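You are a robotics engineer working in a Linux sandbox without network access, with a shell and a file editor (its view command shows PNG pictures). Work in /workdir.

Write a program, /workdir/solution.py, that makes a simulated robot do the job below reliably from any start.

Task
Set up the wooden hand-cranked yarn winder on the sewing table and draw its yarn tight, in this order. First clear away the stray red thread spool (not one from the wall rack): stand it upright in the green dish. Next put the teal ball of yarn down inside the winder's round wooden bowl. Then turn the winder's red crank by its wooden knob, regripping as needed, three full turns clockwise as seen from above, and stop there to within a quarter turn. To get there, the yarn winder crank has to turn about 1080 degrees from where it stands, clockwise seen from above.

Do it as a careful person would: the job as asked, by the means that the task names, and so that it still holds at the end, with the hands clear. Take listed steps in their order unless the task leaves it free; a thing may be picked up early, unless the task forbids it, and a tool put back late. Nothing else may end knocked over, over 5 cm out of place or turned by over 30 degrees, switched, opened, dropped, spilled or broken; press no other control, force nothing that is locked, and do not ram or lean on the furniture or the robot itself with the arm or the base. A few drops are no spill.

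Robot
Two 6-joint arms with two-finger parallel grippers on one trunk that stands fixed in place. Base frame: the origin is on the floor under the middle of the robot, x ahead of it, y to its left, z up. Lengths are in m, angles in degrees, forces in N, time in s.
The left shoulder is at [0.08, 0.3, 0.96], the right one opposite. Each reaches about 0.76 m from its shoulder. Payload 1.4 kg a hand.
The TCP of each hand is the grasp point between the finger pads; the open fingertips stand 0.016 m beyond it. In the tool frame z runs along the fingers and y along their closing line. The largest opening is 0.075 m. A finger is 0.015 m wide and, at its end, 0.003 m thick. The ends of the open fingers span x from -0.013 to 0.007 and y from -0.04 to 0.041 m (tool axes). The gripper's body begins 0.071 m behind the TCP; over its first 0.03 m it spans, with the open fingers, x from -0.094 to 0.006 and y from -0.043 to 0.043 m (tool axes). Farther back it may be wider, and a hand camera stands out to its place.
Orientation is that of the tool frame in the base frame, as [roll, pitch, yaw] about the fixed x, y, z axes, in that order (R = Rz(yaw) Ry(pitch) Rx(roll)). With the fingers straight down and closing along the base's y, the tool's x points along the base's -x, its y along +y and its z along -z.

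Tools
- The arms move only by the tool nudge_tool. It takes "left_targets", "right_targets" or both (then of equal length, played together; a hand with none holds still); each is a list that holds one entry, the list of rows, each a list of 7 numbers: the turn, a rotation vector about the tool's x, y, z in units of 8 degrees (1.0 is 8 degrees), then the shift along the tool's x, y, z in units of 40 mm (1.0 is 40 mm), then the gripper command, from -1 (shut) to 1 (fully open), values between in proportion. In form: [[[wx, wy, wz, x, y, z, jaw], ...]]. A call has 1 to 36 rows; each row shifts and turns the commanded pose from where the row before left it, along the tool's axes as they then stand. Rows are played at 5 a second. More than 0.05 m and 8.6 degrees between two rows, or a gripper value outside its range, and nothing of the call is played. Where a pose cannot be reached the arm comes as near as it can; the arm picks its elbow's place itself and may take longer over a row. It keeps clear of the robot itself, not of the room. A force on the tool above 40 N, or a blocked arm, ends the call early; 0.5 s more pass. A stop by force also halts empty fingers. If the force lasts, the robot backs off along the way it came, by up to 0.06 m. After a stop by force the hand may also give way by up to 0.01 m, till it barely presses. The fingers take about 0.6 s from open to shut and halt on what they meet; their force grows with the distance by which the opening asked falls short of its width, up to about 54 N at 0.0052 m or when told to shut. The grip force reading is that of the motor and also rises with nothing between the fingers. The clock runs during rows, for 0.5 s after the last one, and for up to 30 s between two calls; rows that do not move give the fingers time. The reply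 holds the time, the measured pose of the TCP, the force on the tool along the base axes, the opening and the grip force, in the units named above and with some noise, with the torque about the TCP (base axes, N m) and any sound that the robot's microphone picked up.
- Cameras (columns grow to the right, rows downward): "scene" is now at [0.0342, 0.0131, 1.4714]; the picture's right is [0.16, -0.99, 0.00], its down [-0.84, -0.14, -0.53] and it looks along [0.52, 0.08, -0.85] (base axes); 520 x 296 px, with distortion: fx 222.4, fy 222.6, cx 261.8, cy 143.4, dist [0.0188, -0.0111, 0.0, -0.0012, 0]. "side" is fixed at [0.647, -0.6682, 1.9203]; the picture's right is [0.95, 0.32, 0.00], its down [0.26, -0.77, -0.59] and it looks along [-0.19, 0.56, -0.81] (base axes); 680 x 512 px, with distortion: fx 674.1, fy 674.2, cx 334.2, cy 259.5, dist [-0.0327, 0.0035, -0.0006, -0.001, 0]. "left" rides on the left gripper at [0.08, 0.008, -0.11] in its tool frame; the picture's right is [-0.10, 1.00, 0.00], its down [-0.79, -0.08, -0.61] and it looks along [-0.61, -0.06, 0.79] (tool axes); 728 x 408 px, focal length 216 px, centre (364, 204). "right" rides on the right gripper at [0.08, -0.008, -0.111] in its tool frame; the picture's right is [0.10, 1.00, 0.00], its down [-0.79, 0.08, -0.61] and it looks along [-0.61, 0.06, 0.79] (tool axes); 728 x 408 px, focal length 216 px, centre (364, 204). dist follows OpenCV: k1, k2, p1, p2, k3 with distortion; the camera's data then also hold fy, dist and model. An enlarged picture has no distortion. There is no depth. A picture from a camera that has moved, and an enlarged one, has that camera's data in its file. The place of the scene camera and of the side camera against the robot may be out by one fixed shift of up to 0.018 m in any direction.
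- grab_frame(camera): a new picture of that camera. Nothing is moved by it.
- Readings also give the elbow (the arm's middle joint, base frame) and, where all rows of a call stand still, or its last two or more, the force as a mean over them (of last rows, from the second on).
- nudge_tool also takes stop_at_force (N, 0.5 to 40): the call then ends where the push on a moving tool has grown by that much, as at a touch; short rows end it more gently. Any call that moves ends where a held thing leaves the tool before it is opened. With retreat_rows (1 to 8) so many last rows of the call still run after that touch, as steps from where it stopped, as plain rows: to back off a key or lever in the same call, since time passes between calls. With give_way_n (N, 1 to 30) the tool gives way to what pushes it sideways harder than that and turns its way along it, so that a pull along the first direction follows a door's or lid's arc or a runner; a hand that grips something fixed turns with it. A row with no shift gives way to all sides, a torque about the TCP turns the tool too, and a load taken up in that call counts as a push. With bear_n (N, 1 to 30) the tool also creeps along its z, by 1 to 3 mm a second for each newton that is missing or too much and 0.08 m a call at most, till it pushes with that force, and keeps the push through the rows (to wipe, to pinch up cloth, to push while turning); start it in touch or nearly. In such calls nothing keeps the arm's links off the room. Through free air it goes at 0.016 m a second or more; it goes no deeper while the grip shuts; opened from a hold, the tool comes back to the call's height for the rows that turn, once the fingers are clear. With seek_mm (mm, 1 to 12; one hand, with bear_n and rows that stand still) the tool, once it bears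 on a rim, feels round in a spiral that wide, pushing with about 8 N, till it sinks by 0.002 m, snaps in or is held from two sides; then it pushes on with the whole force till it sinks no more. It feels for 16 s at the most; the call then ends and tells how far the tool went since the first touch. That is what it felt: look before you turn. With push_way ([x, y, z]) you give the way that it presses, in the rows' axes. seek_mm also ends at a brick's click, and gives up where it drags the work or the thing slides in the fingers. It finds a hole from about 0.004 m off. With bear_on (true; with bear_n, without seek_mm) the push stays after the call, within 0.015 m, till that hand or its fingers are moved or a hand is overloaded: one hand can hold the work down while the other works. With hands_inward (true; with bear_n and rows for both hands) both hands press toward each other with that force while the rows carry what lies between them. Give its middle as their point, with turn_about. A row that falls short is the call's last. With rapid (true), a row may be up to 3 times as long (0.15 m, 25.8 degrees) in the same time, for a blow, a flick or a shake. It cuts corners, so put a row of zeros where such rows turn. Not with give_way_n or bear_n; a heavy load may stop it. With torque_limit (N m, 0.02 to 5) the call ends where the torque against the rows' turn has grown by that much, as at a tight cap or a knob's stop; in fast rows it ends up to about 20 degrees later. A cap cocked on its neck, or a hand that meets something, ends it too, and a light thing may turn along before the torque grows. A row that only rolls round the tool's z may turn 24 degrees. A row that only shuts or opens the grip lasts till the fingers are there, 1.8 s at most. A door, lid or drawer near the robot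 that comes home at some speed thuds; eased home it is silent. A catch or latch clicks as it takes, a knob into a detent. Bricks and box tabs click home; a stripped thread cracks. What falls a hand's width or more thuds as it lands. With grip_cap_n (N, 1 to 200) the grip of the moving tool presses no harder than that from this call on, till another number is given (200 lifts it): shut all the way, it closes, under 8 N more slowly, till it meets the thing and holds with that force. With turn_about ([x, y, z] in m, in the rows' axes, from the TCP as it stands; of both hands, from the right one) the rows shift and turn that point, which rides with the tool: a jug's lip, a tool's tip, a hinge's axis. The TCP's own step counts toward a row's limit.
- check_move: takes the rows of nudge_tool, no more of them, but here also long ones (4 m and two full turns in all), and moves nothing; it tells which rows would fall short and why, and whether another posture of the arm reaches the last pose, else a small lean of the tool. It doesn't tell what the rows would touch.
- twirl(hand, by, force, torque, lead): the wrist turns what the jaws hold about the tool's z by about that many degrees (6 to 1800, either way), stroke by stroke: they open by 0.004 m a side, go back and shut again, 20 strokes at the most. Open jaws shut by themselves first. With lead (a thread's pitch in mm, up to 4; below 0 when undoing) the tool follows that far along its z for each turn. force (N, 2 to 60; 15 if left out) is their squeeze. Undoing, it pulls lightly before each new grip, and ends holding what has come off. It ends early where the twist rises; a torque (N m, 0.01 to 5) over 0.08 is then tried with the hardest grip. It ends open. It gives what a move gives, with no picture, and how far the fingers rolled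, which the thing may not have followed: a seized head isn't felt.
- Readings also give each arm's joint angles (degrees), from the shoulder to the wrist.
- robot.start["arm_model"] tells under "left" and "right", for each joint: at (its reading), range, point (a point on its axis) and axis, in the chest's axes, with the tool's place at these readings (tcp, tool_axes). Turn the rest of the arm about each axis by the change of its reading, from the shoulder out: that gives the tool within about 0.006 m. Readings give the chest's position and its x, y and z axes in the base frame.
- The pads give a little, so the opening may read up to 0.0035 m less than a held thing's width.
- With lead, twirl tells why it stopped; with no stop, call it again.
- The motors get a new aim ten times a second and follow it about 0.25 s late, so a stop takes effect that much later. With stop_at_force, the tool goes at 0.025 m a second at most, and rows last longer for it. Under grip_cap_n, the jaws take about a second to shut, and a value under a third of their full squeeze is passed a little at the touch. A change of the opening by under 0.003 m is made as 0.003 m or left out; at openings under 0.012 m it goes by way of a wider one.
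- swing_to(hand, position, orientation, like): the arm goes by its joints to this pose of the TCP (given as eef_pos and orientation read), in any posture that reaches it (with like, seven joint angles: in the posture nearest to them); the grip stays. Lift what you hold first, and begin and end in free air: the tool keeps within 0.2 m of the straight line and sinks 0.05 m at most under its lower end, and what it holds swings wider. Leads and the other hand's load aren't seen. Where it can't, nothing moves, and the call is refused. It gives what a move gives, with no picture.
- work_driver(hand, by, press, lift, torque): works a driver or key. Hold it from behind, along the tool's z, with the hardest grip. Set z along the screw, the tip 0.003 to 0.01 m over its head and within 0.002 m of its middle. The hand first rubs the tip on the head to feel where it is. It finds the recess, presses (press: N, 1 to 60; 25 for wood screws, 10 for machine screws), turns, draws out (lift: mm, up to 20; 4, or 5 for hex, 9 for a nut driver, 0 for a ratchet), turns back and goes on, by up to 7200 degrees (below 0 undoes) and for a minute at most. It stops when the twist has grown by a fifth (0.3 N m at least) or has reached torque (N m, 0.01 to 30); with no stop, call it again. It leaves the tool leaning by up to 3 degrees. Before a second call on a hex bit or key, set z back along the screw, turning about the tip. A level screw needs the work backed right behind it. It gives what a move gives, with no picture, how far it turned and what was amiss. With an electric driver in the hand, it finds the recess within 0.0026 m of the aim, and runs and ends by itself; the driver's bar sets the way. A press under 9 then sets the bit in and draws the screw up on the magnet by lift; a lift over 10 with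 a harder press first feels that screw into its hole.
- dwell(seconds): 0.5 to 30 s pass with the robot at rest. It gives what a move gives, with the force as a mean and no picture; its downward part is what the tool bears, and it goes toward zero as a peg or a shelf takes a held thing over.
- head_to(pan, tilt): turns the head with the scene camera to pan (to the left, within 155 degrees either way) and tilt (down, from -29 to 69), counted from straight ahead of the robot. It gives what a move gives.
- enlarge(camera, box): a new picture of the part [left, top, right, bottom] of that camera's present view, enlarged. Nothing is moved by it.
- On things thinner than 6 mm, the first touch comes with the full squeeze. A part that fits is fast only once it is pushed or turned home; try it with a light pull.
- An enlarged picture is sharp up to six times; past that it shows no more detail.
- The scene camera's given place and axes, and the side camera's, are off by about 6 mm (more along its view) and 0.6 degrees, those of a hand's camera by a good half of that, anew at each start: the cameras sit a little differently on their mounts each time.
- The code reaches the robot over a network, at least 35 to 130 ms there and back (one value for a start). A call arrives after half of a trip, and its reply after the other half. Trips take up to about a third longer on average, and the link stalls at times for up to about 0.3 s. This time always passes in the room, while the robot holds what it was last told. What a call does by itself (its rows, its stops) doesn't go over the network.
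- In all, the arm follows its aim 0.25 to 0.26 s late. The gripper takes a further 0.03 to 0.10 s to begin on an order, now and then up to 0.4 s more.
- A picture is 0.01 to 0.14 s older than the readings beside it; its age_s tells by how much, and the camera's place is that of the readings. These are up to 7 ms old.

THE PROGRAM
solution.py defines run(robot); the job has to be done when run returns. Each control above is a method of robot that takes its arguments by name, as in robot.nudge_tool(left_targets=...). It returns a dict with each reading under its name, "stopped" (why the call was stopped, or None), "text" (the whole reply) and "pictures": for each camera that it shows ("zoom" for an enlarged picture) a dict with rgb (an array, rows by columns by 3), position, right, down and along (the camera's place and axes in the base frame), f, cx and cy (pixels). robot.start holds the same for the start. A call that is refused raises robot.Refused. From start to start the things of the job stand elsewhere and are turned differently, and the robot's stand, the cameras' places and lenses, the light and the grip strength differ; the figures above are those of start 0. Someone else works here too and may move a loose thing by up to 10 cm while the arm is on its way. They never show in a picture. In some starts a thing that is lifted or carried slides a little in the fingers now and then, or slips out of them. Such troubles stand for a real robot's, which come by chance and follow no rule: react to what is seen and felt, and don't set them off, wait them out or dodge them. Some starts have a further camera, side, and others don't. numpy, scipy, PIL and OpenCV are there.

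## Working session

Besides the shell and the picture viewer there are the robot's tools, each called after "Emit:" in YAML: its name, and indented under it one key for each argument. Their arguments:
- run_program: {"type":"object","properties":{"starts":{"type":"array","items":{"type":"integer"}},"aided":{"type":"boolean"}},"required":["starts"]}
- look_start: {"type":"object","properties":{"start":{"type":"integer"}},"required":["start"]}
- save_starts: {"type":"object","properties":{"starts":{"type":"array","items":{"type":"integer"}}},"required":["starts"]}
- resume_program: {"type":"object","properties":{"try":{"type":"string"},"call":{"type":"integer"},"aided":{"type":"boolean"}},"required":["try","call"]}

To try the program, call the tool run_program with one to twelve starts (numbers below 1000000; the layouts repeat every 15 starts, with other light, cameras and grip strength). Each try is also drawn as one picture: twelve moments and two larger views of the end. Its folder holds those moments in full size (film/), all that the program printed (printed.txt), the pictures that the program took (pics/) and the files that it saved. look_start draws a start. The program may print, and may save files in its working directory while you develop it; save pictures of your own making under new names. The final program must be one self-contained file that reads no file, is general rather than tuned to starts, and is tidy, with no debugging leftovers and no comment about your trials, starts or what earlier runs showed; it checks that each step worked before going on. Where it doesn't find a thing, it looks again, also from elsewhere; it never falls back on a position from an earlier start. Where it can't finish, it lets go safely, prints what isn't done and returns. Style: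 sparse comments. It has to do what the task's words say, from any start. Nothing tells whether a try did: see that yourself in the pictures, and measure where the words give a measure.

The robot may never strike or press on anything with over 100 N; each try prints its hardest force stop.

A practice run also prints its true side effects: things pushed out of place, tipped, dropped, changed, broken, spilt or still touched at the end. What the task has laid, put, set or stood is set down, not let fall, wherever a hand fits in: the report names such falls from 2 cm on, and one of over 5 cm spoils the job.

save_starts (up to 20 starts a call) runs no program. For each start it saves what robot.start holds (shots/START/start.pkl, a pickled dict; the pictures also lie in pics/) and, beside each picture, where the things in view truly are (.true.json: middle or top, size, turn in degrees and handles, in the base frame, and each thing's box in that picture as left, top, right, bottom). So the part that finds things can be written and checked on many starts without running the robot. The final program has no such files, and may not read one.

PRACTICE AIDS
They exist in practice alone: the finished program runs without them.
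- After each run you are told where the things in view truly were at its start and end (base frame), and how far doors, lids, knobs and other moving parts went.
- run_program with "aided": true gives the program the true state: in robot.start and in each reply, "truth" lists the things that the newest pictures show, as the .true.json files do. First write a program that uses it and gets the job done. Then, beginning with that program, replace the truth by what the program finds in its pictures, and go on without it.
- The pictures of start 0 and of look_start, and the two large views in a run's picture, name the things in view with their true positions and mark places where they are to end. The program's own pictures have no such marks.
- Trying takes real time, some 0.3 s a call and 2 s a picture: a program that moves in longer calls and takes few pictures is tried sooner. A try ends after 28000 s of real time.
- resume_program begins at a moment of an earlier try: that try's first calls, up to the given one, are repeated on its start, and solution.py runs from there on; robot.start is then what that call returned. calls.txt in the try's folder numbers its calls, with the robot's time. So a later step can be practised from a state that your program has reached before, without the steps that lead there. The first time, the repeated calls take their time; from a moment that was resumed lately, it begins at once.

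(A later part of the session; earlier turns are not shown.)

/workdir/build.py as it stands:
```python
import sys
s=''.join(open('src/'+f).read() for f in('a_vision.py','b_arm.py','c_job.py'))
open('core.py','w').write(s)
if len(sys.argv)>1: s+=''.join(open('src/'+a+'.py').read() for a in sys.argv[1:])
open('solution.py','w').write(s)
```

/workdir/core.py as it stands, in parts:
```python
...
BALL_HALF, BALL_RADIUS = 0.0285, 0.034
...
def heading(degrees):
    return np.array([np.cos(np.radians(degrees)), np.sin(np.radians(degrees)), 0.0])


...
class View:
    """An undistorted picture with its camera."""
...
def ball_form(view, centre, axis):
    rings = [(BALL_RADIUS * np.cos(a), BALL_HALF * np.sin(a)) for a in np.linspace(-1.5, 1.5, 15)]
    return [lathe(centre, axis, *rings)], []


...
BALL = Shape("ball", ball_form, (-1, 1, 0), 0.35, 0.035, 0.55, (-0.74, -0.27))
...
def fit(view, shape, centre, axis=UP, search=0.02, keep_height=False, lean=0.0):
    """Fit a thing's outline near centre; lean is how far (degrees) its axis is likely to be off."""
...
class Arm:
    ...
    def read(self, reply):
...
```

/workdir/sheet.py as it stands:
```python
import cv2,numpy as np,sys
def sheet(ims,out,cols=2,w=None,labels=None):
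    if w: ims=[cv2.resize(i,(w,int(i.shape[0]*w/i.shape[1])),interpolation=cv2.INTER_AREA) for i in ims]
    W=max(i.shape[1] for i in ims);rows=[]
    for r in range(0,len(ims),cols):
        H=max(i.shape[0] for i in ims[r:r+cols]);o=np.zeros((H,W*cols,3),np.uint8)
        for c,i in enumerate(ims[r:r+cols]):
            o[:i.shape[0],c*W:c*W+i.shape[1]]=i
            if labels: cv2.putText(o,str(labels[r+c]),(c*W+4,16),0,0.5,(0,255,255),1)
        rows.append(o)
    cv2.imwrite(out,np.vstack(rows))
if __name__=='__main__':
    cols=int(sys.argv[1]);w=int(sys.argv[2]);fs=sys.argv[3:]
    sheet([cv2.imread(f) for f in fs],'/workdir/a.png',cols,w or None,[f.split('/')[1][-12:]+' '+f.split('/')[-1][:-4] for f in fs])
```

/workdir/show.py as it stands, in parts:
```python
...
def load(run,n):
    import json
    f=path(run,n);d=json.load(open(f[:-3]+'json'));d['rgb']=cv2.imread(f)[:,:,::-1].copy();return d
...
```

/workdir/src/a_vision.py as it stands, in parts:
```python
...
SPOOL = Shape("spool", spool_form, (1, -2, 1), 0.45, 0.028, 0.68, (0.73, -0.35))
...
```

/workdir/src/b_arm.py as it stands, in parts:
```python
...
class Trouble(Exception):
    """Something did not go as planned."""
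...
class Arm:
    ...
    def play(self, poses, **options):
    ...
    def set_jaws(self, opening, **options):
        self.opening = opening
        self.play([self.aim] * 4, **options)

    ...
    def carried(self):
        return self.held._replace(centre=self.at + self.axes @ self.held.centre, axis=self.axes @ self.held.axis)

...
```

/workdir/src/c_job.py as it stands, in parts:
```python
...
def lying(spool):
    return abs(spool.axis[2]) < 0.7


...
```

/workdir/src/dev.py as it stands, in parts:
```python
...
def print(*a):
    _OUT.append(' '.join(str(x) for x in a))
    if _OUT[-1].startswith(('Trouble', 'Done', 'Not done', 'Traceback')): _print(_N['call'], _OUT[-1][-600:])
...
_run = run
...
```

View /workdir/a.png

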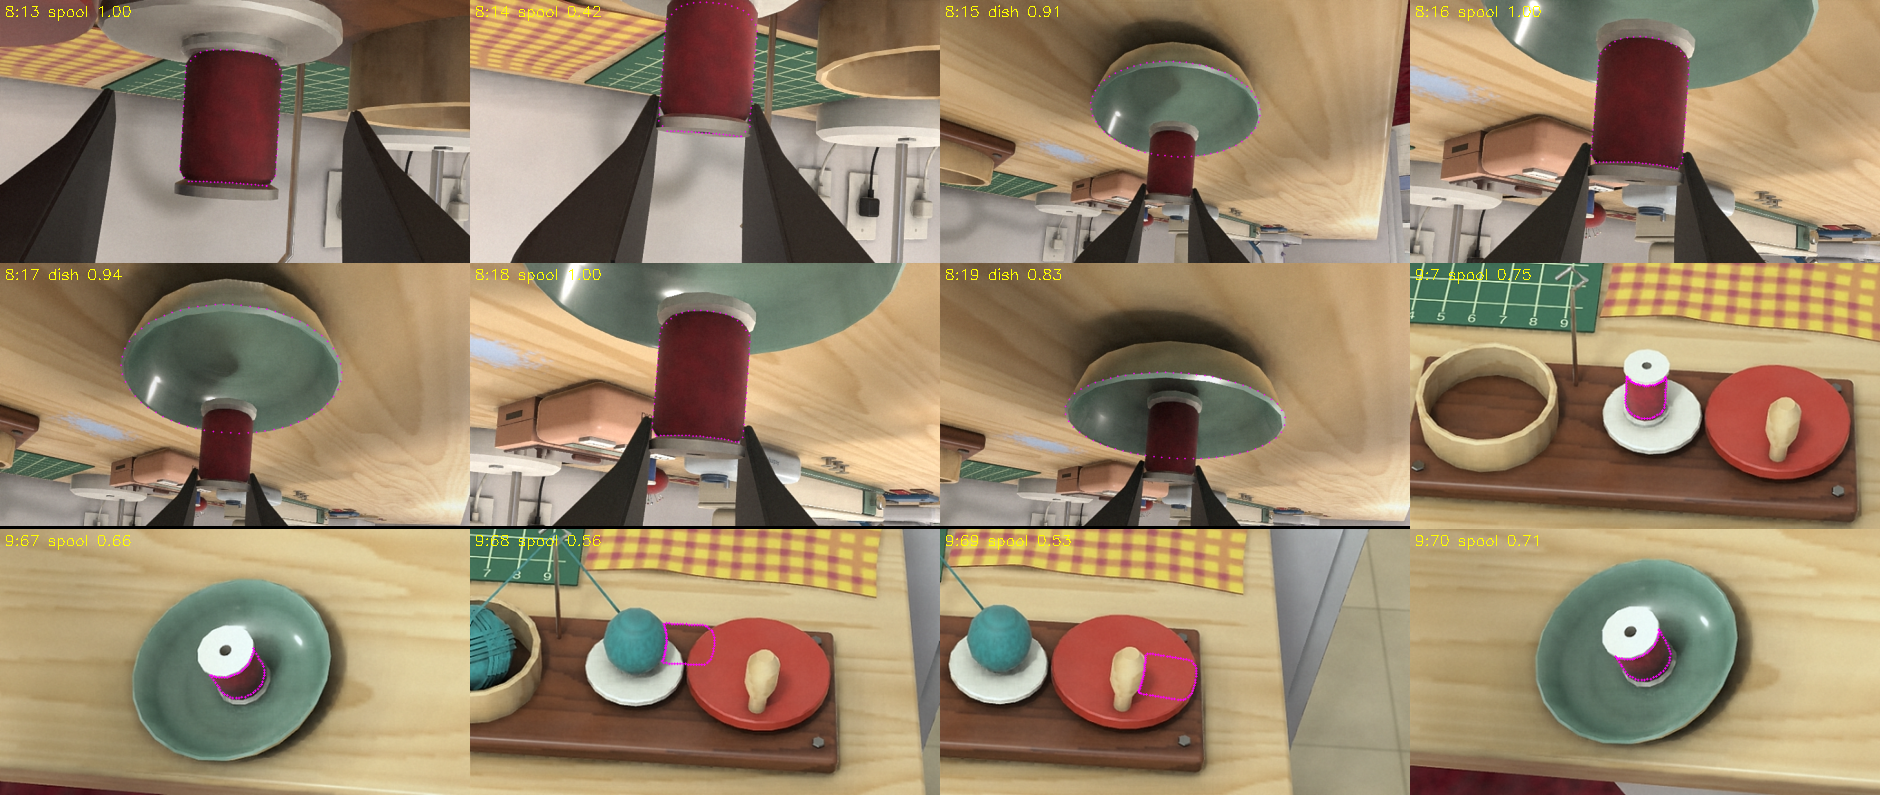

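```bash
cd /workdir && cat > t_ball2.py <<'E'
from core import *
import show,pickle,sys,glob,re
np.set_printoptions(precision=1,suppress=True,linewidth=200)
def sq(way,gap,add,ex):
    narrow = min((gap + add) / (2 * BALL_RADIUS), 1.0)
    strain = narrow * np.outer(way, way) + narrow ** -ex * (np.eye(3) - np.outer(way, way))
    return BALL._replace(form=lambda view, centre, axis: ([centre + ball_form(view, 0.0, axis)[0][0] @ strain], []))
R={}
for run in sorted(glob.glob('runs/010_*')):
    L=pickle.load(open(run+'/log.pkl','rb'));out=open(run+'/out.txt').read()
    l=[l for l in L if l['shape']=='ball' and l['lean']==0 and not l['keep']][0]
    m=re.findall(r'az=(\S+) .*gap=(\S+) .*\n  fit#%d '%l['pic'],out)[0];az,gap=map(float,m)
    d=show.load(run,l['pic']);v=View(d,l['eye']-d['position'])
    for add,ex in[(.0055,.25),(.0055,0),(.003,0),(.0055,-.1),(.003,.1),(.008,0),(.002,-.1)]:
        f=fit(v,sq(heading(az+90),gap,add,ex),l['guess'],l['gaxis'],0.02,lean=0);e=(f.centre-l['guess'])*1000
        R.setdefault((add,ex),[]).append([e@heading(az),e@heading(az+90),e[2],f.support*100])
for k,r in R.items(): print(k,np.mean(r,0),np.std(r,0))
E
python3 t_ball2.py; python3 show.py 4 470 010_start6 29-35 010_start14 30-34
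```

```text
(0.0055, 0.25) [10.4 -1.  -2.8 92.4] [2.3 1.  0.9 4. ]
(0.0055, 0) [ 7.8 -1.  -2.  84.8] [3.1 1.  1.2 5.5]
(0.003, 0) [ 3.9 -0.6 -0.7 93.9] [2.1 1.  0.9 3.9]
(0.0055, -0.1) [ 7.6 -0.9 -2.2 83. ] [2.5 0.8 1.8 4.6]
(0.003, 0.1) [ 5.  -0.6 -1.1 94.3] [1.6 1.  0.7 4.3]
(0.008, 0) [12.1 -1.  -3.7 79.7] [3.1 0.6 1.8 9.1]
(0.002, -0.1) [ 0.8 -0.5  0.3 91.8] [2.2 1.  1.  4.5]
```

View /workdir/a.png

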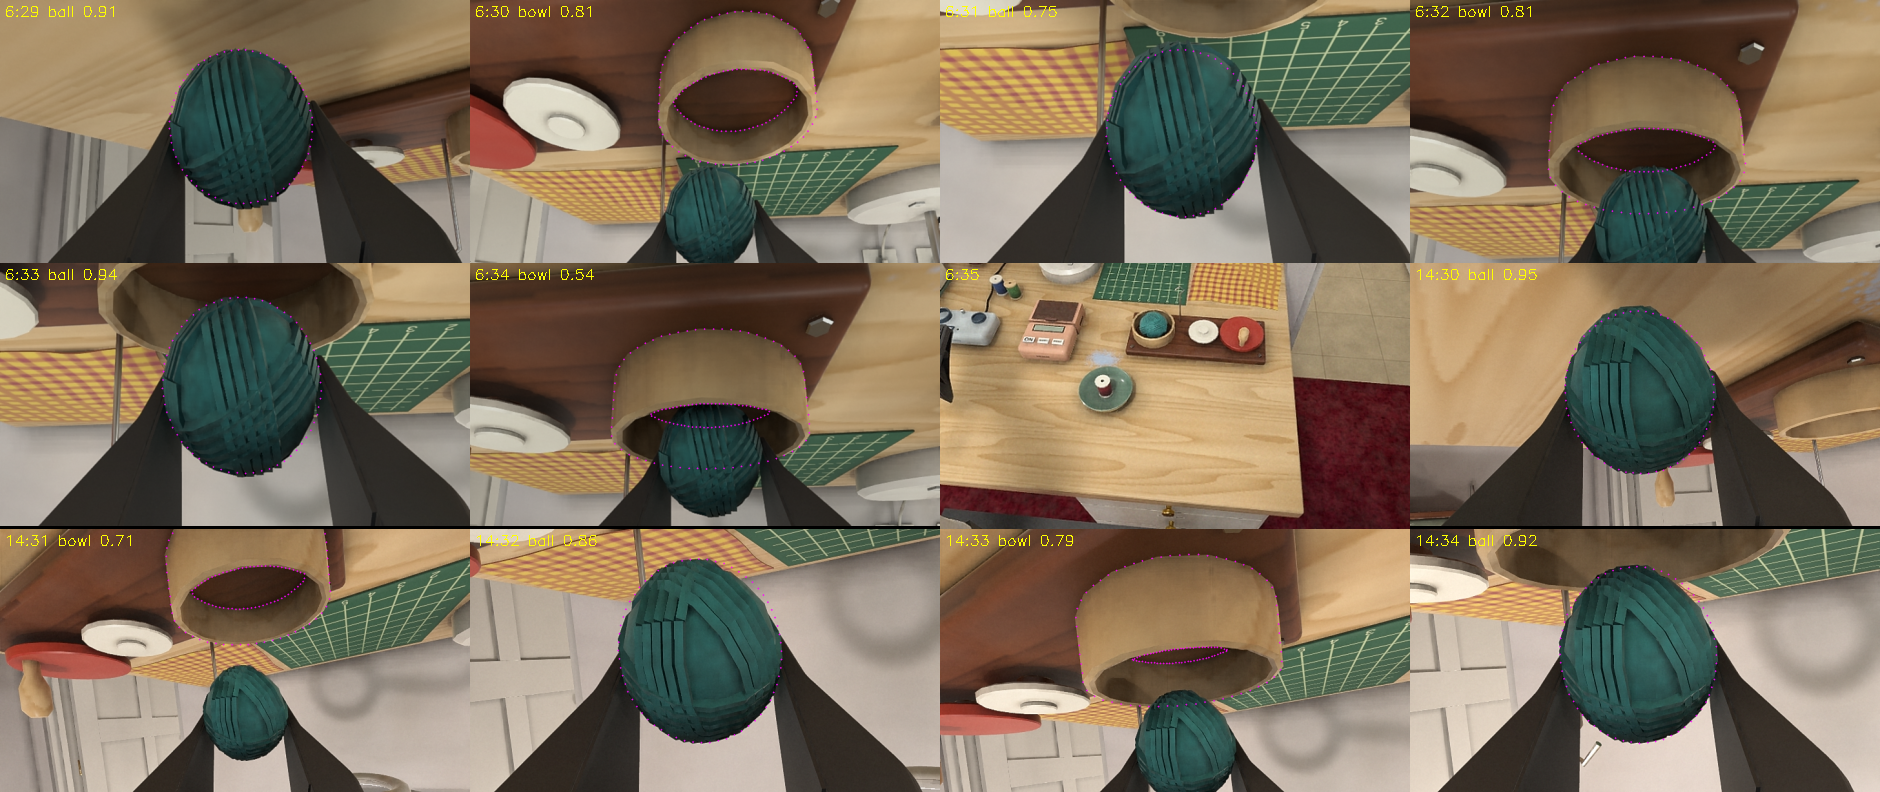

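```bash
cd /workdir && cat > ed.py <<'E'
def sub(f,a,b):
    f={'a':'src/a_vision.py','b':'src/b_arm.py','c':'src/c_job.py'}.get(f,f)
    s=open(f).read(); assert s.count(a)==1,(f,a,s.count(a)); open(f,'w').write(s.replace(a,b))
E
python3 - <<'E'
from ed import sub
sub('a','''    """The ball between the fingers: narrower along way, and bulging across it."""
    narrow = min((gap + 0.0055) / (2 * BALL_RADIUS), 1.0)
    strain = narrow * np.outer(way, way) + narrow ** -0.25 * (np.eye(3) - np.outer(way, way))
''','''    """The ball between the fingers, which close along way."""
    strain = np.eye(3) - max(1 - (gap + 0.001) / (2 * BALL_RADIUS), 0.0) * np.outer(way, way)
''')
sub('a','0.45, 0.028, 0.68, (0.73','0.45, 0.028, 0.56, (0.73')
sub('c','''            seen = max(fits, key=lambda f: f.support)
''','''            fits = [f._replace(support=f.support - 0.12 * lying(f)) for f in fits]  # a freer fit has to show more
            seen = max(fits, key=lambda f: f.support)
''')
sub('c','arm.carried(), 0.012, lean','arm.carried(), 0.025, lean')
sub('c','0.012, least=0.0)\n        self.set_down','0.012, least=0.3)\n        self.set_down')
sub('b','load = 0.02 if self.load else 0.0','load = self.at[2] - self.carried().centre[2] + 0.015 if self.load else 0.0')
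E
cat > src/dev_drop.py <<'E'

CRANK_TURN = 0.0
_DROP = dict(spool=1, ball=1)
_tv = Arm.travel
def _travel(s, goal, obstacles):
    if s.load and _DROP[s.load.name] > 0:
        _DROP[s.load.name] -= 1
        f = _RNG.uniform(0.0, 1.0); play = s.play
        def cut(poses):
            k = max(2, int(f * len(poses))); del s.play
            s.play(poses[:k]); s.opening = 0.06 if s.load is SPOOL else 0.075; s.play(poses[k:k + 3] + [poses[min(k + 2, len(poses) - 1)]]); s.set_jaws(0.0)
            raise Trouble(f"DROPPED at {f:.2f}")
        s.play = cut
    _tv(s, goal, obstacles)
Arm.travel = _travel
def _main(robot):
    global _RNG
    _RNG = np.random.default_rng(int(robot.start['pictures']['scene']['rgb'].sum()))
    _run(robot)
E
python3 build.py dev dev_drop
```

```text
(no output)
```

Emit:
run_program:
  starts: [20,21,22,24,25,27]
  aided: true

```text
start 20: the program ran to its end; ended at 122 s after 110 calls; force stops 0; side effects: work spool tipped; work spool was dropped, not set down; thread spool was let fall 5 cm into its place; picture: runs/011_start20/film.png
truly, at the start (base frame, m): thread spool middle [0.63, -0.06, 0.839], turned 90.0 degrees; button dish middle [0.379, 0.124, 0.795], turned -5.0 degrees; leftover yarn middle [0.375, -0.105, 0.809], turned 25.0 degrees; yarn bowl top [0.63, 0.055, 0.798], turned -90.0 degrees; yarn winder crank middle [0.625, -0.155, 0.82], turned to 90.0 degrees (shut 0.0, open 360.0); label maker word key middle [0.558, 0.3, 0.822], slid to -0.0 (shut 0.0, open 0.002); label maker print key middle [0.558, 0.266, 0.822], slid to -0.0 (shut 0.0, open 0.002); label maker power key middle [0.558, 0.334, 0.822], slid to -0.0 (shut 0.0, open 0.002); label maker middle [0.61, 0.3, 0.8], turned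 -90.0 degrees; tape cover middle [0.653, 0.3, 0.822], turned to -0.0 degrees (shut 0.0, open 100.0); winder spindle middle [0.612, 0.475, 0.823], turned to 0.0 degrees (shut 0.0, open 360.0); bobbin winder start key middle [0.575, 0.534, 0.822], slid to -0.0 (shut 0.0, open 0.002); bobbin winder middle [0.6, 0.52, 0.806], turned -90.0 degrees; yarn winder platter middle [0.63, -0.065, 0.813], turned to 270.0 degrees (shut 0.0, open 360.0); empty bobbin middle [0.54, 0.63, 0.786], turned 90.0 degrees; notions drawer middle [0.442, -0.02, 0.633], slid to 0.0 (shut 0.0, open 0.368)
truly, at the end (base frame, m): thread spool middle [0.446, 0.007, 0.795], turned -34.0 degrees; button dish middle [0.345, 0.079, 0.795], turned -2.0 degrees; leftover yarn middle [0.375, -0.105, 0.809], turned 25.0 degrees; yarn bowl top [0.63, 0.055, 0.798], turned -90.0 degrees; yarn winder crank middle [0.625, -0.155, 0.82], turned to 90.0 degrees (shut 0.0, open 360.0); label maker power key middle [0.558, 0.334, 0.822], slid to -0.0 (shut 0.0, open 0.002); label maker word key middle [0.558, 0.3, 0.822], slid to -0.0 (shut 0.0, open 0.002); label maker print key middle [0.558, 0.266, 0.822], slid to -0.0 (shut 0.0, open 0.002); label maker middle [0.61, 0.3, 0.8], turned -90.0 degrees; tape cover middle [0.653, 0.3, 0.822], turned to -0.0 degrees (shut 0.0, open 100.0); bobbin winder start key middle [0.575, 0.534, 0.822], slid to -0.0 (shut 0.0, open 0.002); bobbin winder middle [0.6, 0.52, 0.806], turned -90.0 degrees; thread spool middle [0.737, 0.442, 0.803], turned -64.0 degrees; empty bobbin middle [0.54, 0.63, 0.786], turned 90.0 degrees; thread spool middle [0.749, 0.484, 0.803], turned 15.0 degrees; empty bobbin middle [0.546, 0.665, 0.786], turned 90.0 degrees
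truly, parts that move: yarn winder crank turns from 0 (shut) to 360 (open) degrees: 90 at the start, 90 to 90 on the way, 90 at the end; label maker word key slides from 0 (shut) to 2 (open) mm: -0 at the start, -0 to -0 on the way, -0 at the end; label maker print key slides from 0 (shut) to 2 (open) mm: -0 at the start, -0 to -0 on the way, -0 at the end; label maker power key slides from 0 (shut) to 2 (open) mm: -0 at the start, -0 to -0 on the way, -0 at the end; tape cover turns from 0 (shut) to 100 (open) degrees: -0 at the start, -0 to -0 on the way, -0 at the end; winder spindle turns from 0 (shut) to 360 (open) degrees: 0 at the start, 0 to 0 on the way, 0 at the end; bobbin winder start key slides from 0 (shut) to 2 (open) mm: -0 at the start, -0 to -0 on the way, -0 at the end; yarn winder platter turns from 0 (shut) to 360 (open) degrees: 270 at the start, 270 to 270 on the way, 270 at the end
30 Trouble: DROPPED at 0.67
40 Trouble: the left arm stopped: out of reach
47 Trouble: the left arm stopped: out of reach
54 Trouble: the left arm stopped: out of reach
61 Trouble: the left arm stopped: out of reach
68 Trouble: the left arm stopped: out of reach
75 Trouble: the left arm stopped: out of reach
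82 Trouble: the left arm stopped: out of reach
89 Trouble: the left arm stopped: out of reach
96 Trouble: the left arm stopped: out of reach
103 Trouble: the left arm stopped: out of reach
110 Trouble: the left arm stopped: out of reach
110 Not done: stand the spool in the dish, put the ball in the bowl

start 21: the program ran to its end; ended at 56 s after 84 calls; force stops 0; side effects: work spool tipped; work spool was dropped, not set down; thread spool was let fall 7 cm into its place; picture: runs/011_start21/film.png
truly, at the start (base frame, m): thread spool middle [0.63, 0.04, 0.839], turned 90.0 degrees; button dish middle [0.453, 0.235, 0.795], turned -71.0 degrees; leftover yarn middle [0.425, 0.065, 0.809], turned 99.0 degrees; yarn bowl top [0.63, 0.155, 0.798], turned -90.0 degrees; yarn winder crank middle [0.625, -0.055, 0.82], turned to 90.0 degrees (shut 0.0, open 360.0); label maker print key middle [0.558, 0.366, 0.822], slid to -0.0 (shut 0.0, open 0.002); label maker word key middle [0.558, 0.4, 0.822], slid to -0.0 (shut 0.0, open 0.002); label maker power key middle [0.558, 0.434, 0.822], slid to -0.0 (shut 0.0, open 0.002); label maker middle [0.61, 0.4, 0.8], turned -90.0 degrees; tape cover middle [0.653, 0.4, 0.822], turned to -0.0 degrees (shut 0.0, open 100.0); notions drawer middle [0.442, 0.08, 0.633], slid to 0.0 (shut 0.0, open 0.368); winder spindle middle [0.612, 0.575, 0.823], turned to 0.0 degrees (shut 0.0, open 360.0); yarn winder platter middle [0.63, 0.035, 0.813], turned to 270.0 degrees (shut 0.0, open 360.0); bobbin winder start key middle [0.575, 0.634, 0.822], slid to -0.0 (shut 0.0, open 0.002); bobbin winder middle [0.6, 0.62, 0.806], turned -90.0 degrees; thread spool middle [0.737, 0.542, 0.803], turned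 -64.0 degrees
truly, at the end (base frame, m): thread spool middle [0.45, -0.002, 0.795], turned -52.0 degrees; button dish middle [0.453, 0.235, 0.795], turned -71.0 degrees; leftover yarn middle [0.425, 0.065, 0.809], turned 99.0 degrees; yarn bowl top [0.63, 0.155, 0.798], turned -90.0 degrees; yarn winder crank middle [0.625, -0.055, 0.82], turned to 89.4 degrees (shut 0.0, open 360.0); label maker power key middle [0.558, 0.434, 0.822], slid to -0.0 (shut 0.0, open 0.002); label maker word key middle [0.558, 0.4, 0.822], slid to -0.0 (shut 0.0, open 0.002); label maker print key middle [0.558, 0.366, 0.822], slid to -0.0 (shut 0.0, open 0.002); bobbin winder start key middle [0.575, 0.634, 0.822], slid to -0.0 (shut 0.0, open 0.002); winder spindle middle [0.612, 0.575, 0.823], turned to 0.0 degrees (shut 0.0, open 360.0); label maker middle [0.61, 0.4, 0.8], turned -90.0 degrees; bobbin winder middle [0.6, 0.62, 0.806], turned -90.0 degrees; tape cover middle [0.653, 0.4, 0.822], turned to -0.0 degrees (shut 0.0, open 100.0); empty bobbin middle [0.54, 0.73, 0.786], turned 90.0 degrees; empty bobbin middle [0.546, 0.765, 0.786], turned 90.0 degrees
truly, parts that move: yarn winder crank turns from 0 (shut) to 360 (open) degrees: 90 at the start, 89.4 to 90 on the way, 89.4 at the end; label maker print key slides from 0 (shut) to 2 (open) mm: -0 at the start, -0 to -0 on the way, -0 at the end; label maker word key slides from 0 (shut) to 2 (open) mm: -0 at the start, -0 to -0 on the way, -0 at the end; label maker power key slides from 0 (shut) to 2 (open) mm: -0 at the start, -0 to -0 on the way, -0 at the end; tape cover turns from 0 (shut) to 100 (open) degrees: -0 at the start, -0 to -0 on the way, -0 at the end; notions drawer slides from 0 (shut) to 368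 (open) mm: 0 at the start, 0 to 0 on the way, 0 at the end; winder spindle turns from 0 (shut) to 360 (open) degrees: 0 at the start, 0 to 0 on the way, 0 at the end; yarn winder platter turns from 0 (shut) to 360 (open) degrees: 270 at the start, 268.2 to 270 on the way, 268.2 at the end
27 Trouble: DROPPED at 0.08
34 Trouble: no hand can take the spool to the dish
39 Trouble: no hand can take the spool to the dish
44 Trouble: no hand can take the spool to the dish
49 Trouble: no hand can take the spool to the dish
54 Trouble: no hand can take the spool to the dish
59 Trouble: no hand can take the spool to the dish
64 Trouble: no hand can take the spool to the dish
69 Trouble: no hand can take the spool to the dish
74 Trouble: no hand can take the spool to the dish
79 Trouble: no hand can take the spool to the dish
84 Trouble: no hand can take the spool to the dish
84 Not done: stand the spool in the dish, put the ball in the bowl

start 22: the program ran to its end; ended at 58 s after 88 calls; force stops 0; side effects: work spool tipped; work spool was dropped, not set down; thread spool was let fall 6 cm into its place; picture: runs/011_start22/film.png
truly, at the start (base frame, m): thread spool middle [0.63, -0.01, 0.839], turned 90.0 degrees; button dish middle [0.451, 0.187, 0.795], turned -125.0 degrees; leftover yarn middle [0.459, -0.065, 0.809], turned -141.0 degrees; yarn bowl top [0.63, 0.105, 0.798], turned -90.0 degrees; yarn winder crank middle [0.625, -0.105, 0.82], turned to 90.0 degrees (shut 0.0, open 360.0); label maker print key middle [0.558, 0.316, 0.822], slid to -0.0 (shut 0.0, open 0.002); label maker word key middle [0.558, 0.35, 0.822], slid to -0.0 (shut 0.0, open 0.002); label maker power key middle [0.558, 0.384, 0.822], slid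 to -0.0 (shut 0.0, open 0.002); label maker middle [0.61, 0.35, 0.8], turned -90.0 degrees; tape cover middle [0.653, 0.35, 0.822], turned to -0.0 degrees (shut 0.0, open 100.0); winder spindle middle [0.612, 0.525, 0.823], turned to 0.0 degrees (shut 0.0, open 360.0); bobbin winder start key middle [0.575, 0.584, 0.822], slid to -0.0 (shut 0.0, open 0.002); bobbin winder middle [0.6, 0.57, 0.806], turned -90.0 degrees; yarn winder platter middle [0.63, -0.015, 0.813], turned to 270.0 degrees (shut 0.0, open 360.0); notions drawer middle [0.442, 0.03, 0.633], slid to 0.0 (shut 0.0, open 0.368); thread spool middle [0.737, 0.492, 0.803], turned -64.0 degrees
truly, at the end (base frame, m): thread spool middle [0.45, 0.105, 0.795], turned -86.0 degrees; button dish middle [0.451, 0.187, 0.795], turned -125.0 degrees; leftover yarn middle [0.459, -0.065, 0.809], turned -141.0 degrees; yarn bowl top [0.63, 0.105, 0.798], turned -90.0 degrees; yarn winder crank middle [0.625, -0.105, 0.82], turned to 90.0 degrees (shut 0.0, open 360.0); label maker power key middle [0.558, 0.384, 0.822], slid to -0.0 (shut 0.0, open 0.002); label maker word key middle [0.558, 0.35, 0.822], slid to -0.0 (shut 0.0, open 0.002); bobbin winder start key middle [0.575, 0.584, 0.822], slid to -0.0 (shut 0.0, open 0.002); label maker print key middle [0.558, 0.316, 0.822], slid to -0.0 (shut 0.0, open 0.002); winder spindle middle [0.612, 0.525, 0.823], turned to 0.0 degrees (shut 0.0, open 360.0); bobbin winder middle [0.6, 0.57, 0.806], turned -90.0 degrees; empty bobbin middle [0.54, 0.68, 0.786], turned 90.0 degrees; label maker middle [0.61, 0.35, 0.8], turned -90.0 degrees; empty bobbin middle [0.546, 0.715, 0.786], turned 90.0 degrees; tape cover middle [0.653, 0.35, 0.822], turned to -0.0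 degrees (shut 0.0, open 100.0); empty bobbin middle [0.552, 0.75, 0.786], turned 90.0 degrees
truly, parts that move: yarn winder crank turns from 0 (shut) to 360 (open) degrees: 90 at the start, 90 to 90 on the way, 90 at the end; label maker print key slides from 0 (shut) to 2 (open) mm: -0 at the start, -0 to -0 on the way, -0 at the end; label maker word key slides from 0 (shut) to 2 (open) mm: -0 at the start, -0 to -0 on the way, -0 at the end; label maker power key slides from 0 (shut) to 2 (open) mm: -0 at the start, -0 to -0 on the way, -0 at the end; tape cover turns from 0 (shut) to 100 (open) degrees: -0 at the start, -0 to -0 on the way, -0 at the end; winder spindle turns from 0 (shut) to 360 (open) degrees: 0 at the start, 0 to 0 on the way, 0 at the end; bobbin winder start key slides from 0 (shut) to 2 (open) mm: -0 at the start, -0 to -0 on the way, -0 at the end; yarn winder platter turns from 0 (shut) to 360 (open) degrees: 270 at the start, 270 to 270 on the way, 270 at the end
30 Trouble: DROPPED at 0.65
38 Trouble: no hand can take the spool to the dish
43 Trouble: no hand can take the spool to the dish
48 Trouble: no hand can take the spool to the dish
53 Trouble: no hand can take the spool to the dish
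58 Trouble: no hand can take the spool to the dish
63 Trouble: no hand can take the spool to the dish
68 Trouble: no hand can take the spool to the dish
73 Trouble: no hand can take the spool to the dish
78 Trouble: no hand can take the spool to the dish
83 Trouble: no hand can take the spool to the dish
88 Trouble: no hand can take the spool to the dish
88 Not done: stand the spool in the dish, put the ball in the bowl

start 24: the program ran to its end; ended at 55 s after 86 calls; force stops 0; side effects: work spool tipped; work spool was dropped, not set down; thread spool was let fall 9 cm into its place; picture: runs/011_start24/film.png
truly, at the start (base frame, m): thread spool middle [0.63, 0.04, 0.839], turned 90.0 degrees; button dish middle [0.292, 0.246, 0.795], turned 160.0 degrees; leftover yarn middle [0.472, 0.039, 0.809], turned 116.0 degrees; yarn bowl top [0.63, 0.155, 0.798], turned -90.0 degrees; yarn winder crank middle [0.625, -0.055, 0.82], turned to 90.0 degrees (shut 0.0, open 360.0); label maker print key middle [0.558, 0.366, 0.822], slid to -0.0 (shut 0.0, open 0.002); label maker word key middle [0.558, 0.4, 0.822], slid to -0.0 (shut 0.0, open 0.002); label maker power key middle [0.558, 0.434, 0.822], slid to -0.0 (shut 0.0, open 0.002); label maker middle [0.61, 0.4, 0.8], turned -90.0 degrees; tape cover middle [0.653, 0.4, 0.822], turned to -0.0 degrees (shut 0.0, open 100.0); notions drawer middle [0.442, 0.08, 0.633], slid to 0.0 (shut 0.0, open 0.368); winder spindle middle [0.612, 0.575, 0.823], turned to 0.0 degrees (shut 0.0, open 360.0); yarn winder platter middle [0.63, 0.035, 0.813], turned to 270.0 degrees (shut 0.0, open 360.0); bobbin winder start key middle [0.575, 0.634, 0.822], slid to -0.0 (shut 0.0, open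 0.002); bobbin winder middle [0.6, 0.62, 0.806], turned -90.0 degrees; thread spool middle [0.737, 0.542, 0.803], turned -64.0 degrees
truly, at the end (base frame, m): thread spool middle [0.516, 0.017, 0.795], turned 159.0 degrees; button dish middle [0.292, 0.246, 0.795], turned 160.0 degrees; leftover yarn middle [0.471, 0.039, 0.809], turned 113.0 degrees; yarn bowl top [0.63, 0.155, 0.798], turned -90.0 degrees; yarn winder crank middle [0.625, -0.055, 0.82], turned to 90.0 degrees (shut 0.0, open 360.0); label maker power key middle [0.558, 0.434, 0.822], slid to -0.0 (shut 0.0, open 0.002); label maker word key middle [0.558, 0.4, 0.822], slid to -0.0 (shut 0.0, open 0.002); label maker print key middle [0.558, 0.366, 0.822], slid to -0.0 (shut 0.0, open 0.002); bobbin winder start key middle [0.575, 0.634, 0.822], slid to -0.0 (shut 0.0, open 0.002); winder spindle middle [0.612, 0.575, 0.823], turned to 0.0 degrees (shut 0.0, open 360.0); label maker middle [0.61, 0.4, 0.8], turned -90.0 degrees; bobbin winder middle [0.6, 0.62, 0.806], turned -90.0 degrees; tape cover middle [0.653, 0.4, 0.822], turned to -0.0 degrees (shut 0.0, open 100.0); empty bobbin middle [0.54, 0.73, 0.786], turned 90.0 degrees; empty bobbin middle [0.546, 0.765, 0.786], turned 90.0 degrees; empty bobbin middle [0.552, 0.8, 0.786], turned 90.0 degrees
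truly, parts that move: yarn winder crank turns from 0 (shut) to 360 (open) degrees: 90 at the start, 90 to 90 on the way, 90 at the end; label maker print key slides from 0 (shut) to 2 (open) mm: -0 at the start, -0 to -0 on the way, -0 at the end; label maker word key slides from 0 (shut) to 2 (open) mm: -0 at the start, -0 to -0 on the way, -0 at the end; label maker power key slides from 0 (shut) to 2 (open) mm: -0 at the start, -0 to -0 on the way, -0 at the end; tape cover turns from 0 (shut) to 100 (open) degrees: -0 at the start, -0 to -0 on the way, -0 at the end; notions drawer slides from 0 (shut) to 368 (open) mm: 0 at the start, 0 to 0 on the way, 0 at the end; winder spindle turns from 0 (shut) to 360 (open) degrees: 0 at the start, 0 to 0 on the way, 0 at the end; yarn winder platter turns from 0 (shut) to 360 (open) degrees: 270 at the start, 270 to 270 on the way, 270 at the end
29 Trouble: DROPPED at 0.21
36 Trouble: no hand can take the spool to the dish
41 Trouble: no hand can take the spool to the dish
46 Trouble: no hand can take the spool to the dish
51 Trouble: no hand can take the spool to the dish
56 Trouble: no hand can take the spool to the dish
61 Trouble: no hand can take the spool to the dish
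66 Trouble: no hand can take the spool to the dish
71 Trouble: no hand can take the spool to the dish
76 Trouble: no hand can take the spool to the dish
81 Trouble: no hand can take the spool to the dish
86 Trouble: no hand can take the spool to the dish
86 Not done: stand the spool in the dish, put the ball in the bowl

start 25: the program ran to its end; ended at 57 s after 86 calls; force stops 0; side effects: work spool tipped; work spool was dropped, not set down; thread spool was let fall 5 cm into its place; picture: runs/011_start25/film.png
truly, at the start (base frame, m): thread spool middle [0.63, -0.01, 0.839], turned 90.0 degrees; button dish middle [0.375, 0.198, 0.795], turned -58.0 degrees; leftover yarn middle [0.39, -0.066, 0.809], turned -171.0 degrees; yarn bowl top [0.63, 0.105, 0.798], turned -90.0 degrees; yarn winder crank middle [0.625, -0.105, 0.82], turned to 90.0 degrees (shut 0.0, open 360.0); label maker print key middle [0.558, 0.316, 0.822], slid to -0.0 (shut 0.0, open 0.002); label maker word key middle [0.558, 0.35, 0.822], slid to -0.0 (shut 0.0, open 0.002); label maker power key middle [0.558, 0.384, 0.822], slid to -0.0 (shut 0.0, open 0.002); label maker middle [0.61, 0.35, 0.8], turned -90.0 degrees; tape cover middle [0.653, 0.35, 0.822], turned to -0.0 degrees (shut 0.0, open 100.0); winder spindle middle [0.612, 0.525, 0.823], turned to 0.0 degrees (shut 0.0, open 360.0); bobbin winder start key middle [0.575, 0.584, 0.822], slid to -0.0 (shut 0.0, open 0.002); bobbin winder middle [0.6, 0.57, 0.806], turned -90.0 degrees; notions drawer middle [0.442, 0.03, 0.633], slid to 0.0 (shut 0.0, open 0.368); yarn winder platter middle [0.63, -0.015, 0.813], turned to 270.0 degrees (shut 0.0, open 360.0); thread spool middle [0.737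, 0.492, 0.803], turned -64.0 degrees
truly, at the end (base frame, m): thread spool middle [0.506, 0.088, 0.795], turned 150.0 degrees; button dish middle [0.375, 0.198, 0.795], turned -58.0 degrees; leftover yarn middle [0.39, -0.066, 0.809], turned -171.0 degrees; yarn bowl top [0.63, 0.105, 0.798], turned -90.0 degrees; yarn winder crank middle [0.625, -0.105, 0.82], turned to 90.0 degrees (shut 0.0, open 360.0); label maker power key middle [0.558, 0.384, 0.822], slid to -0.0 (shut 0.0, open 0.002); label maker word key middle [0.558, 0.35, 0.822], slid to -0.0 (shut 0.0, open 0.002); bobbin winder start key middle [0.575, 0.584, 0.822], slid to -0.0 (shut 0.0, open 0.002); label maker print key middle [0.558, 0.316, 0.822], slid to -0.0 (shut 0.0, open 0.002); winder spindle middle [0.612, 0.525, 0.823], turned to 0.0 degrees (shut 0.0, open 360.0); bobbin winder middle [0.6, 0.57, 0.806], turned -90.0 degrees; empty bobbin middle [0.54, 0.68, 0.786], turned 90.0 degrees; label maker middle [0.61, 0.35, 0.8], turned -90.0 degrees; empty bobbin middle [0.546, 0.715, 0.786], turned 90.0 degrees; tape cover middle [0.653, 0.35, 0.822], turned to -0.0 degrees (shut 0.0, open 100.0); empty bobbin middle [0.552, 0.75, 0.786], turned 90.0 degrees
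truly, parts that move: yarn winder crank turns from 0 (shut) to 360 (open) degrees: 90 at the start, 90 to 90 on the way, 90 at the end; label maker print key slides from 0 (shut) to 2 (open) mm: -0 at the start, -0 to -0 on the way, -0 at the end; label maker word key slides from 0 (shut) to 2 (open) mm: -0 at the start, -0 to -0 on the way, -0 at the end; label maker power key slides from 0 (shut) to 2 (open) mm: -0 at the start, -0 to -0 on the way, -0 at the end; tape cover turns from 0 (shut) to 100 (open) degrees: -0 at the start, -0 to -0 on the way, -0 at the end; winder spindle turns from 0 (shut) to 360 (open) degrees: 0 at the start, 0 to 0 on the way, 0 at the end; bobbin winder start key slides from 0 (shut) to 2 (open) mm: -0 at the start, -0 to -0 on the way, -0 at the end; notions drawer slides from 0 (shut) to 368 (open) mm: 0 at the start, 0 to 0 on the way, 0 at the end
28 Trouble: DROPPED at 0.56
36 Trouble: no hand can take the spool to the dish
41 Trouble: no hand can take the spool to the dish
46 Trouble: no hand can take the spool to the dish
51 Trouble: no hand can take the spool to the dish
56 Trouble: no hand can take the spool to the dish
61 Trouble: no hand can take the spool to the dish
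66 Trouble: no hand can take the spool to the dish
71 Trouble: no hand can take the spool to the dish
76 Trouble: no hand can take the spool to the dish
81 Trouble: no hand can take the spool to the dish
86 Trouble: no hand can take the spool to the dish
86 Not done: stand the spool in the dish, put the ball in the bowl

start 27: the program ran to its end; ended at 370 s after 430 calls; force stops 0; side effects: none; picture: runs/011_start27/film.png
truly, at the start (base frame, m): thread spool middle [0.68, 0.04, 0.839], turned 90.0 degrees; button dish middle [0.388, 0.137, 0.795], turned -95.0 degrees; leftover yarn middle [0.433, 0.016, 0.809], turned 173.0 degrees; yarn bowl top [0.68, 0.155, 0.798], turned -90.0 degrees; yarn winder crank middle [0.675, -0.055, 0.82], turned to 90.0 degrees (shut 0.0, open 360.0); label maker print key middle [0.608, 0.366, 0.822], slid to -0.0 (shut 0.0, open 0.002); label maker word key middle [0.608, 0.4, 0.822], slid to -0.0 (shut 0.0, open 0.002); label maker power key middle [0.608, 0.434, 0.822], slid to -0.0 (shut 0.0, open 0.002); label maker middle [0.66, 0.4, 0.8], turned -90.0 degrees; tape cover middle [0.703, 0.4, 0.822], turned to -0.0 degrees (shut 0.0, open 100.0); notions drawer middle [0.492, 0.08, 0.633], slid to 0.0 (shut 0.0, open 0.368); winder spindle middle [0.662, 0.575, 0.823], turned to 0.0 degrees (shut 0.0, open 360.0); yarn winder platter middle [0.68, 0.035, 0.813], turned to 270.0 degrees (shut 0.0, open 360.0); bobbin winder start key middle [0.625, 0.634, 0.822], slid to -0.0 (shut 0.0, open 0.002); bobbin winder middle [0.65, 0.62, 0.806], turned -90.0 degrees
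truly, at the end (base frame, m): thread spool middle [0.392, 0.153, 0.807], turned -161.0 degrees; button dish middle [0.389, 0.144, 0.795], turned -85.0 degrees; leftover yarn middle [0.687, 0.156, 0.829], turned -155.0 degrees; yarn bowl top [0.68, 0.155, 0.798], turned -90.0 degrees; yarn winder crank middle [0.675, -0.055, 0.82], turned to 90.0 degrees (shut 0.0, open 360.0); label maker power key middle [0.608, 0.434, 0.822], slid to -0.0 (shut 0.0, open 0.002); label maker word key middle [0.608, 0.4, 0.822], slid to -0.0 (shut 0.0, open 0.002); label maker print key middle [0.608, 0.366, 0.822], slid to -0.0 (shut 0.0, open 0.002); bobbin winder start key middle [0.625, 0.634, 0.822], slid to -0.0 (shut 0.0, open 0.002); winder spindle middle [0.662, 0.575, 0.823], turned to 0.0 degrees (shut 0.0, open 360.0); label maker middle [0.66, 0.4, 0.8], turned -90.0 degrees; bobbin winder middle [0.65, 0.62, 0.806], turned -90.0 degrees; empty bobbin middle [0.59, 0.73, 0.786], turned 90.0 degrees; tape cover middle [0.703, 0.4, 0.822], turned to -0.0 degrees (shut 0.0, open 100.0); empty bobbin middle [0.596, 0.765, 0.786], turned 90.0 degrees
truly, parts that move: yarn winder crank turns from 0 (shut) to 360 (open) degrees: 90 at the start, 90 to 90 on the way, 90 at the end; label maker print key slides from 0 (shut) to 2 (open) mm: -0 at the start, -0 to -0 on the way, -0 at the end; label maker word key slides from 0 (shut) to 2 (open) mm: -0 at the start, -0 to -0 on the way, -0 at the end; label maker power key slides from 0 (shut) to 2 (open) mm: -0 at the start, -0 to -0 on the way, -0 at the end; tape cover turns from 0 (shut) to 100 (open) degrees: -0 at the start, -0 to -0 on the way, -0 at the end; notions drawer slides from 0 (shut) to 368 (open) mm: 0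 at the start, 0 to 0 on the way, 0 at the end; winder spindle turns from 0 (shut) to 360 (open) degrees: 0 at the start, 0 to 0 on the way, 0 at the end; yarn winder platter turns from 0 (shut) to 360 (open) degrees: 270 at the start, 270 to 270 on the way, 270 at the end
31 Trouble: DROPPED at 0.38
83 Trouble: the ball is not where it was
110 Trouble: DROPPED at 0.68
188 Trouble: cannot find the ball
228 Trouble: cannot find the ball
268 Trouble: cannot find the ball
309 Trouble: cannot find the ball
349 Trouble: cannot find the ball
390 Trouble: cannot find the ball
430 Trouble: cannot find the ball
430 Not done: put the ball in the bowl
```

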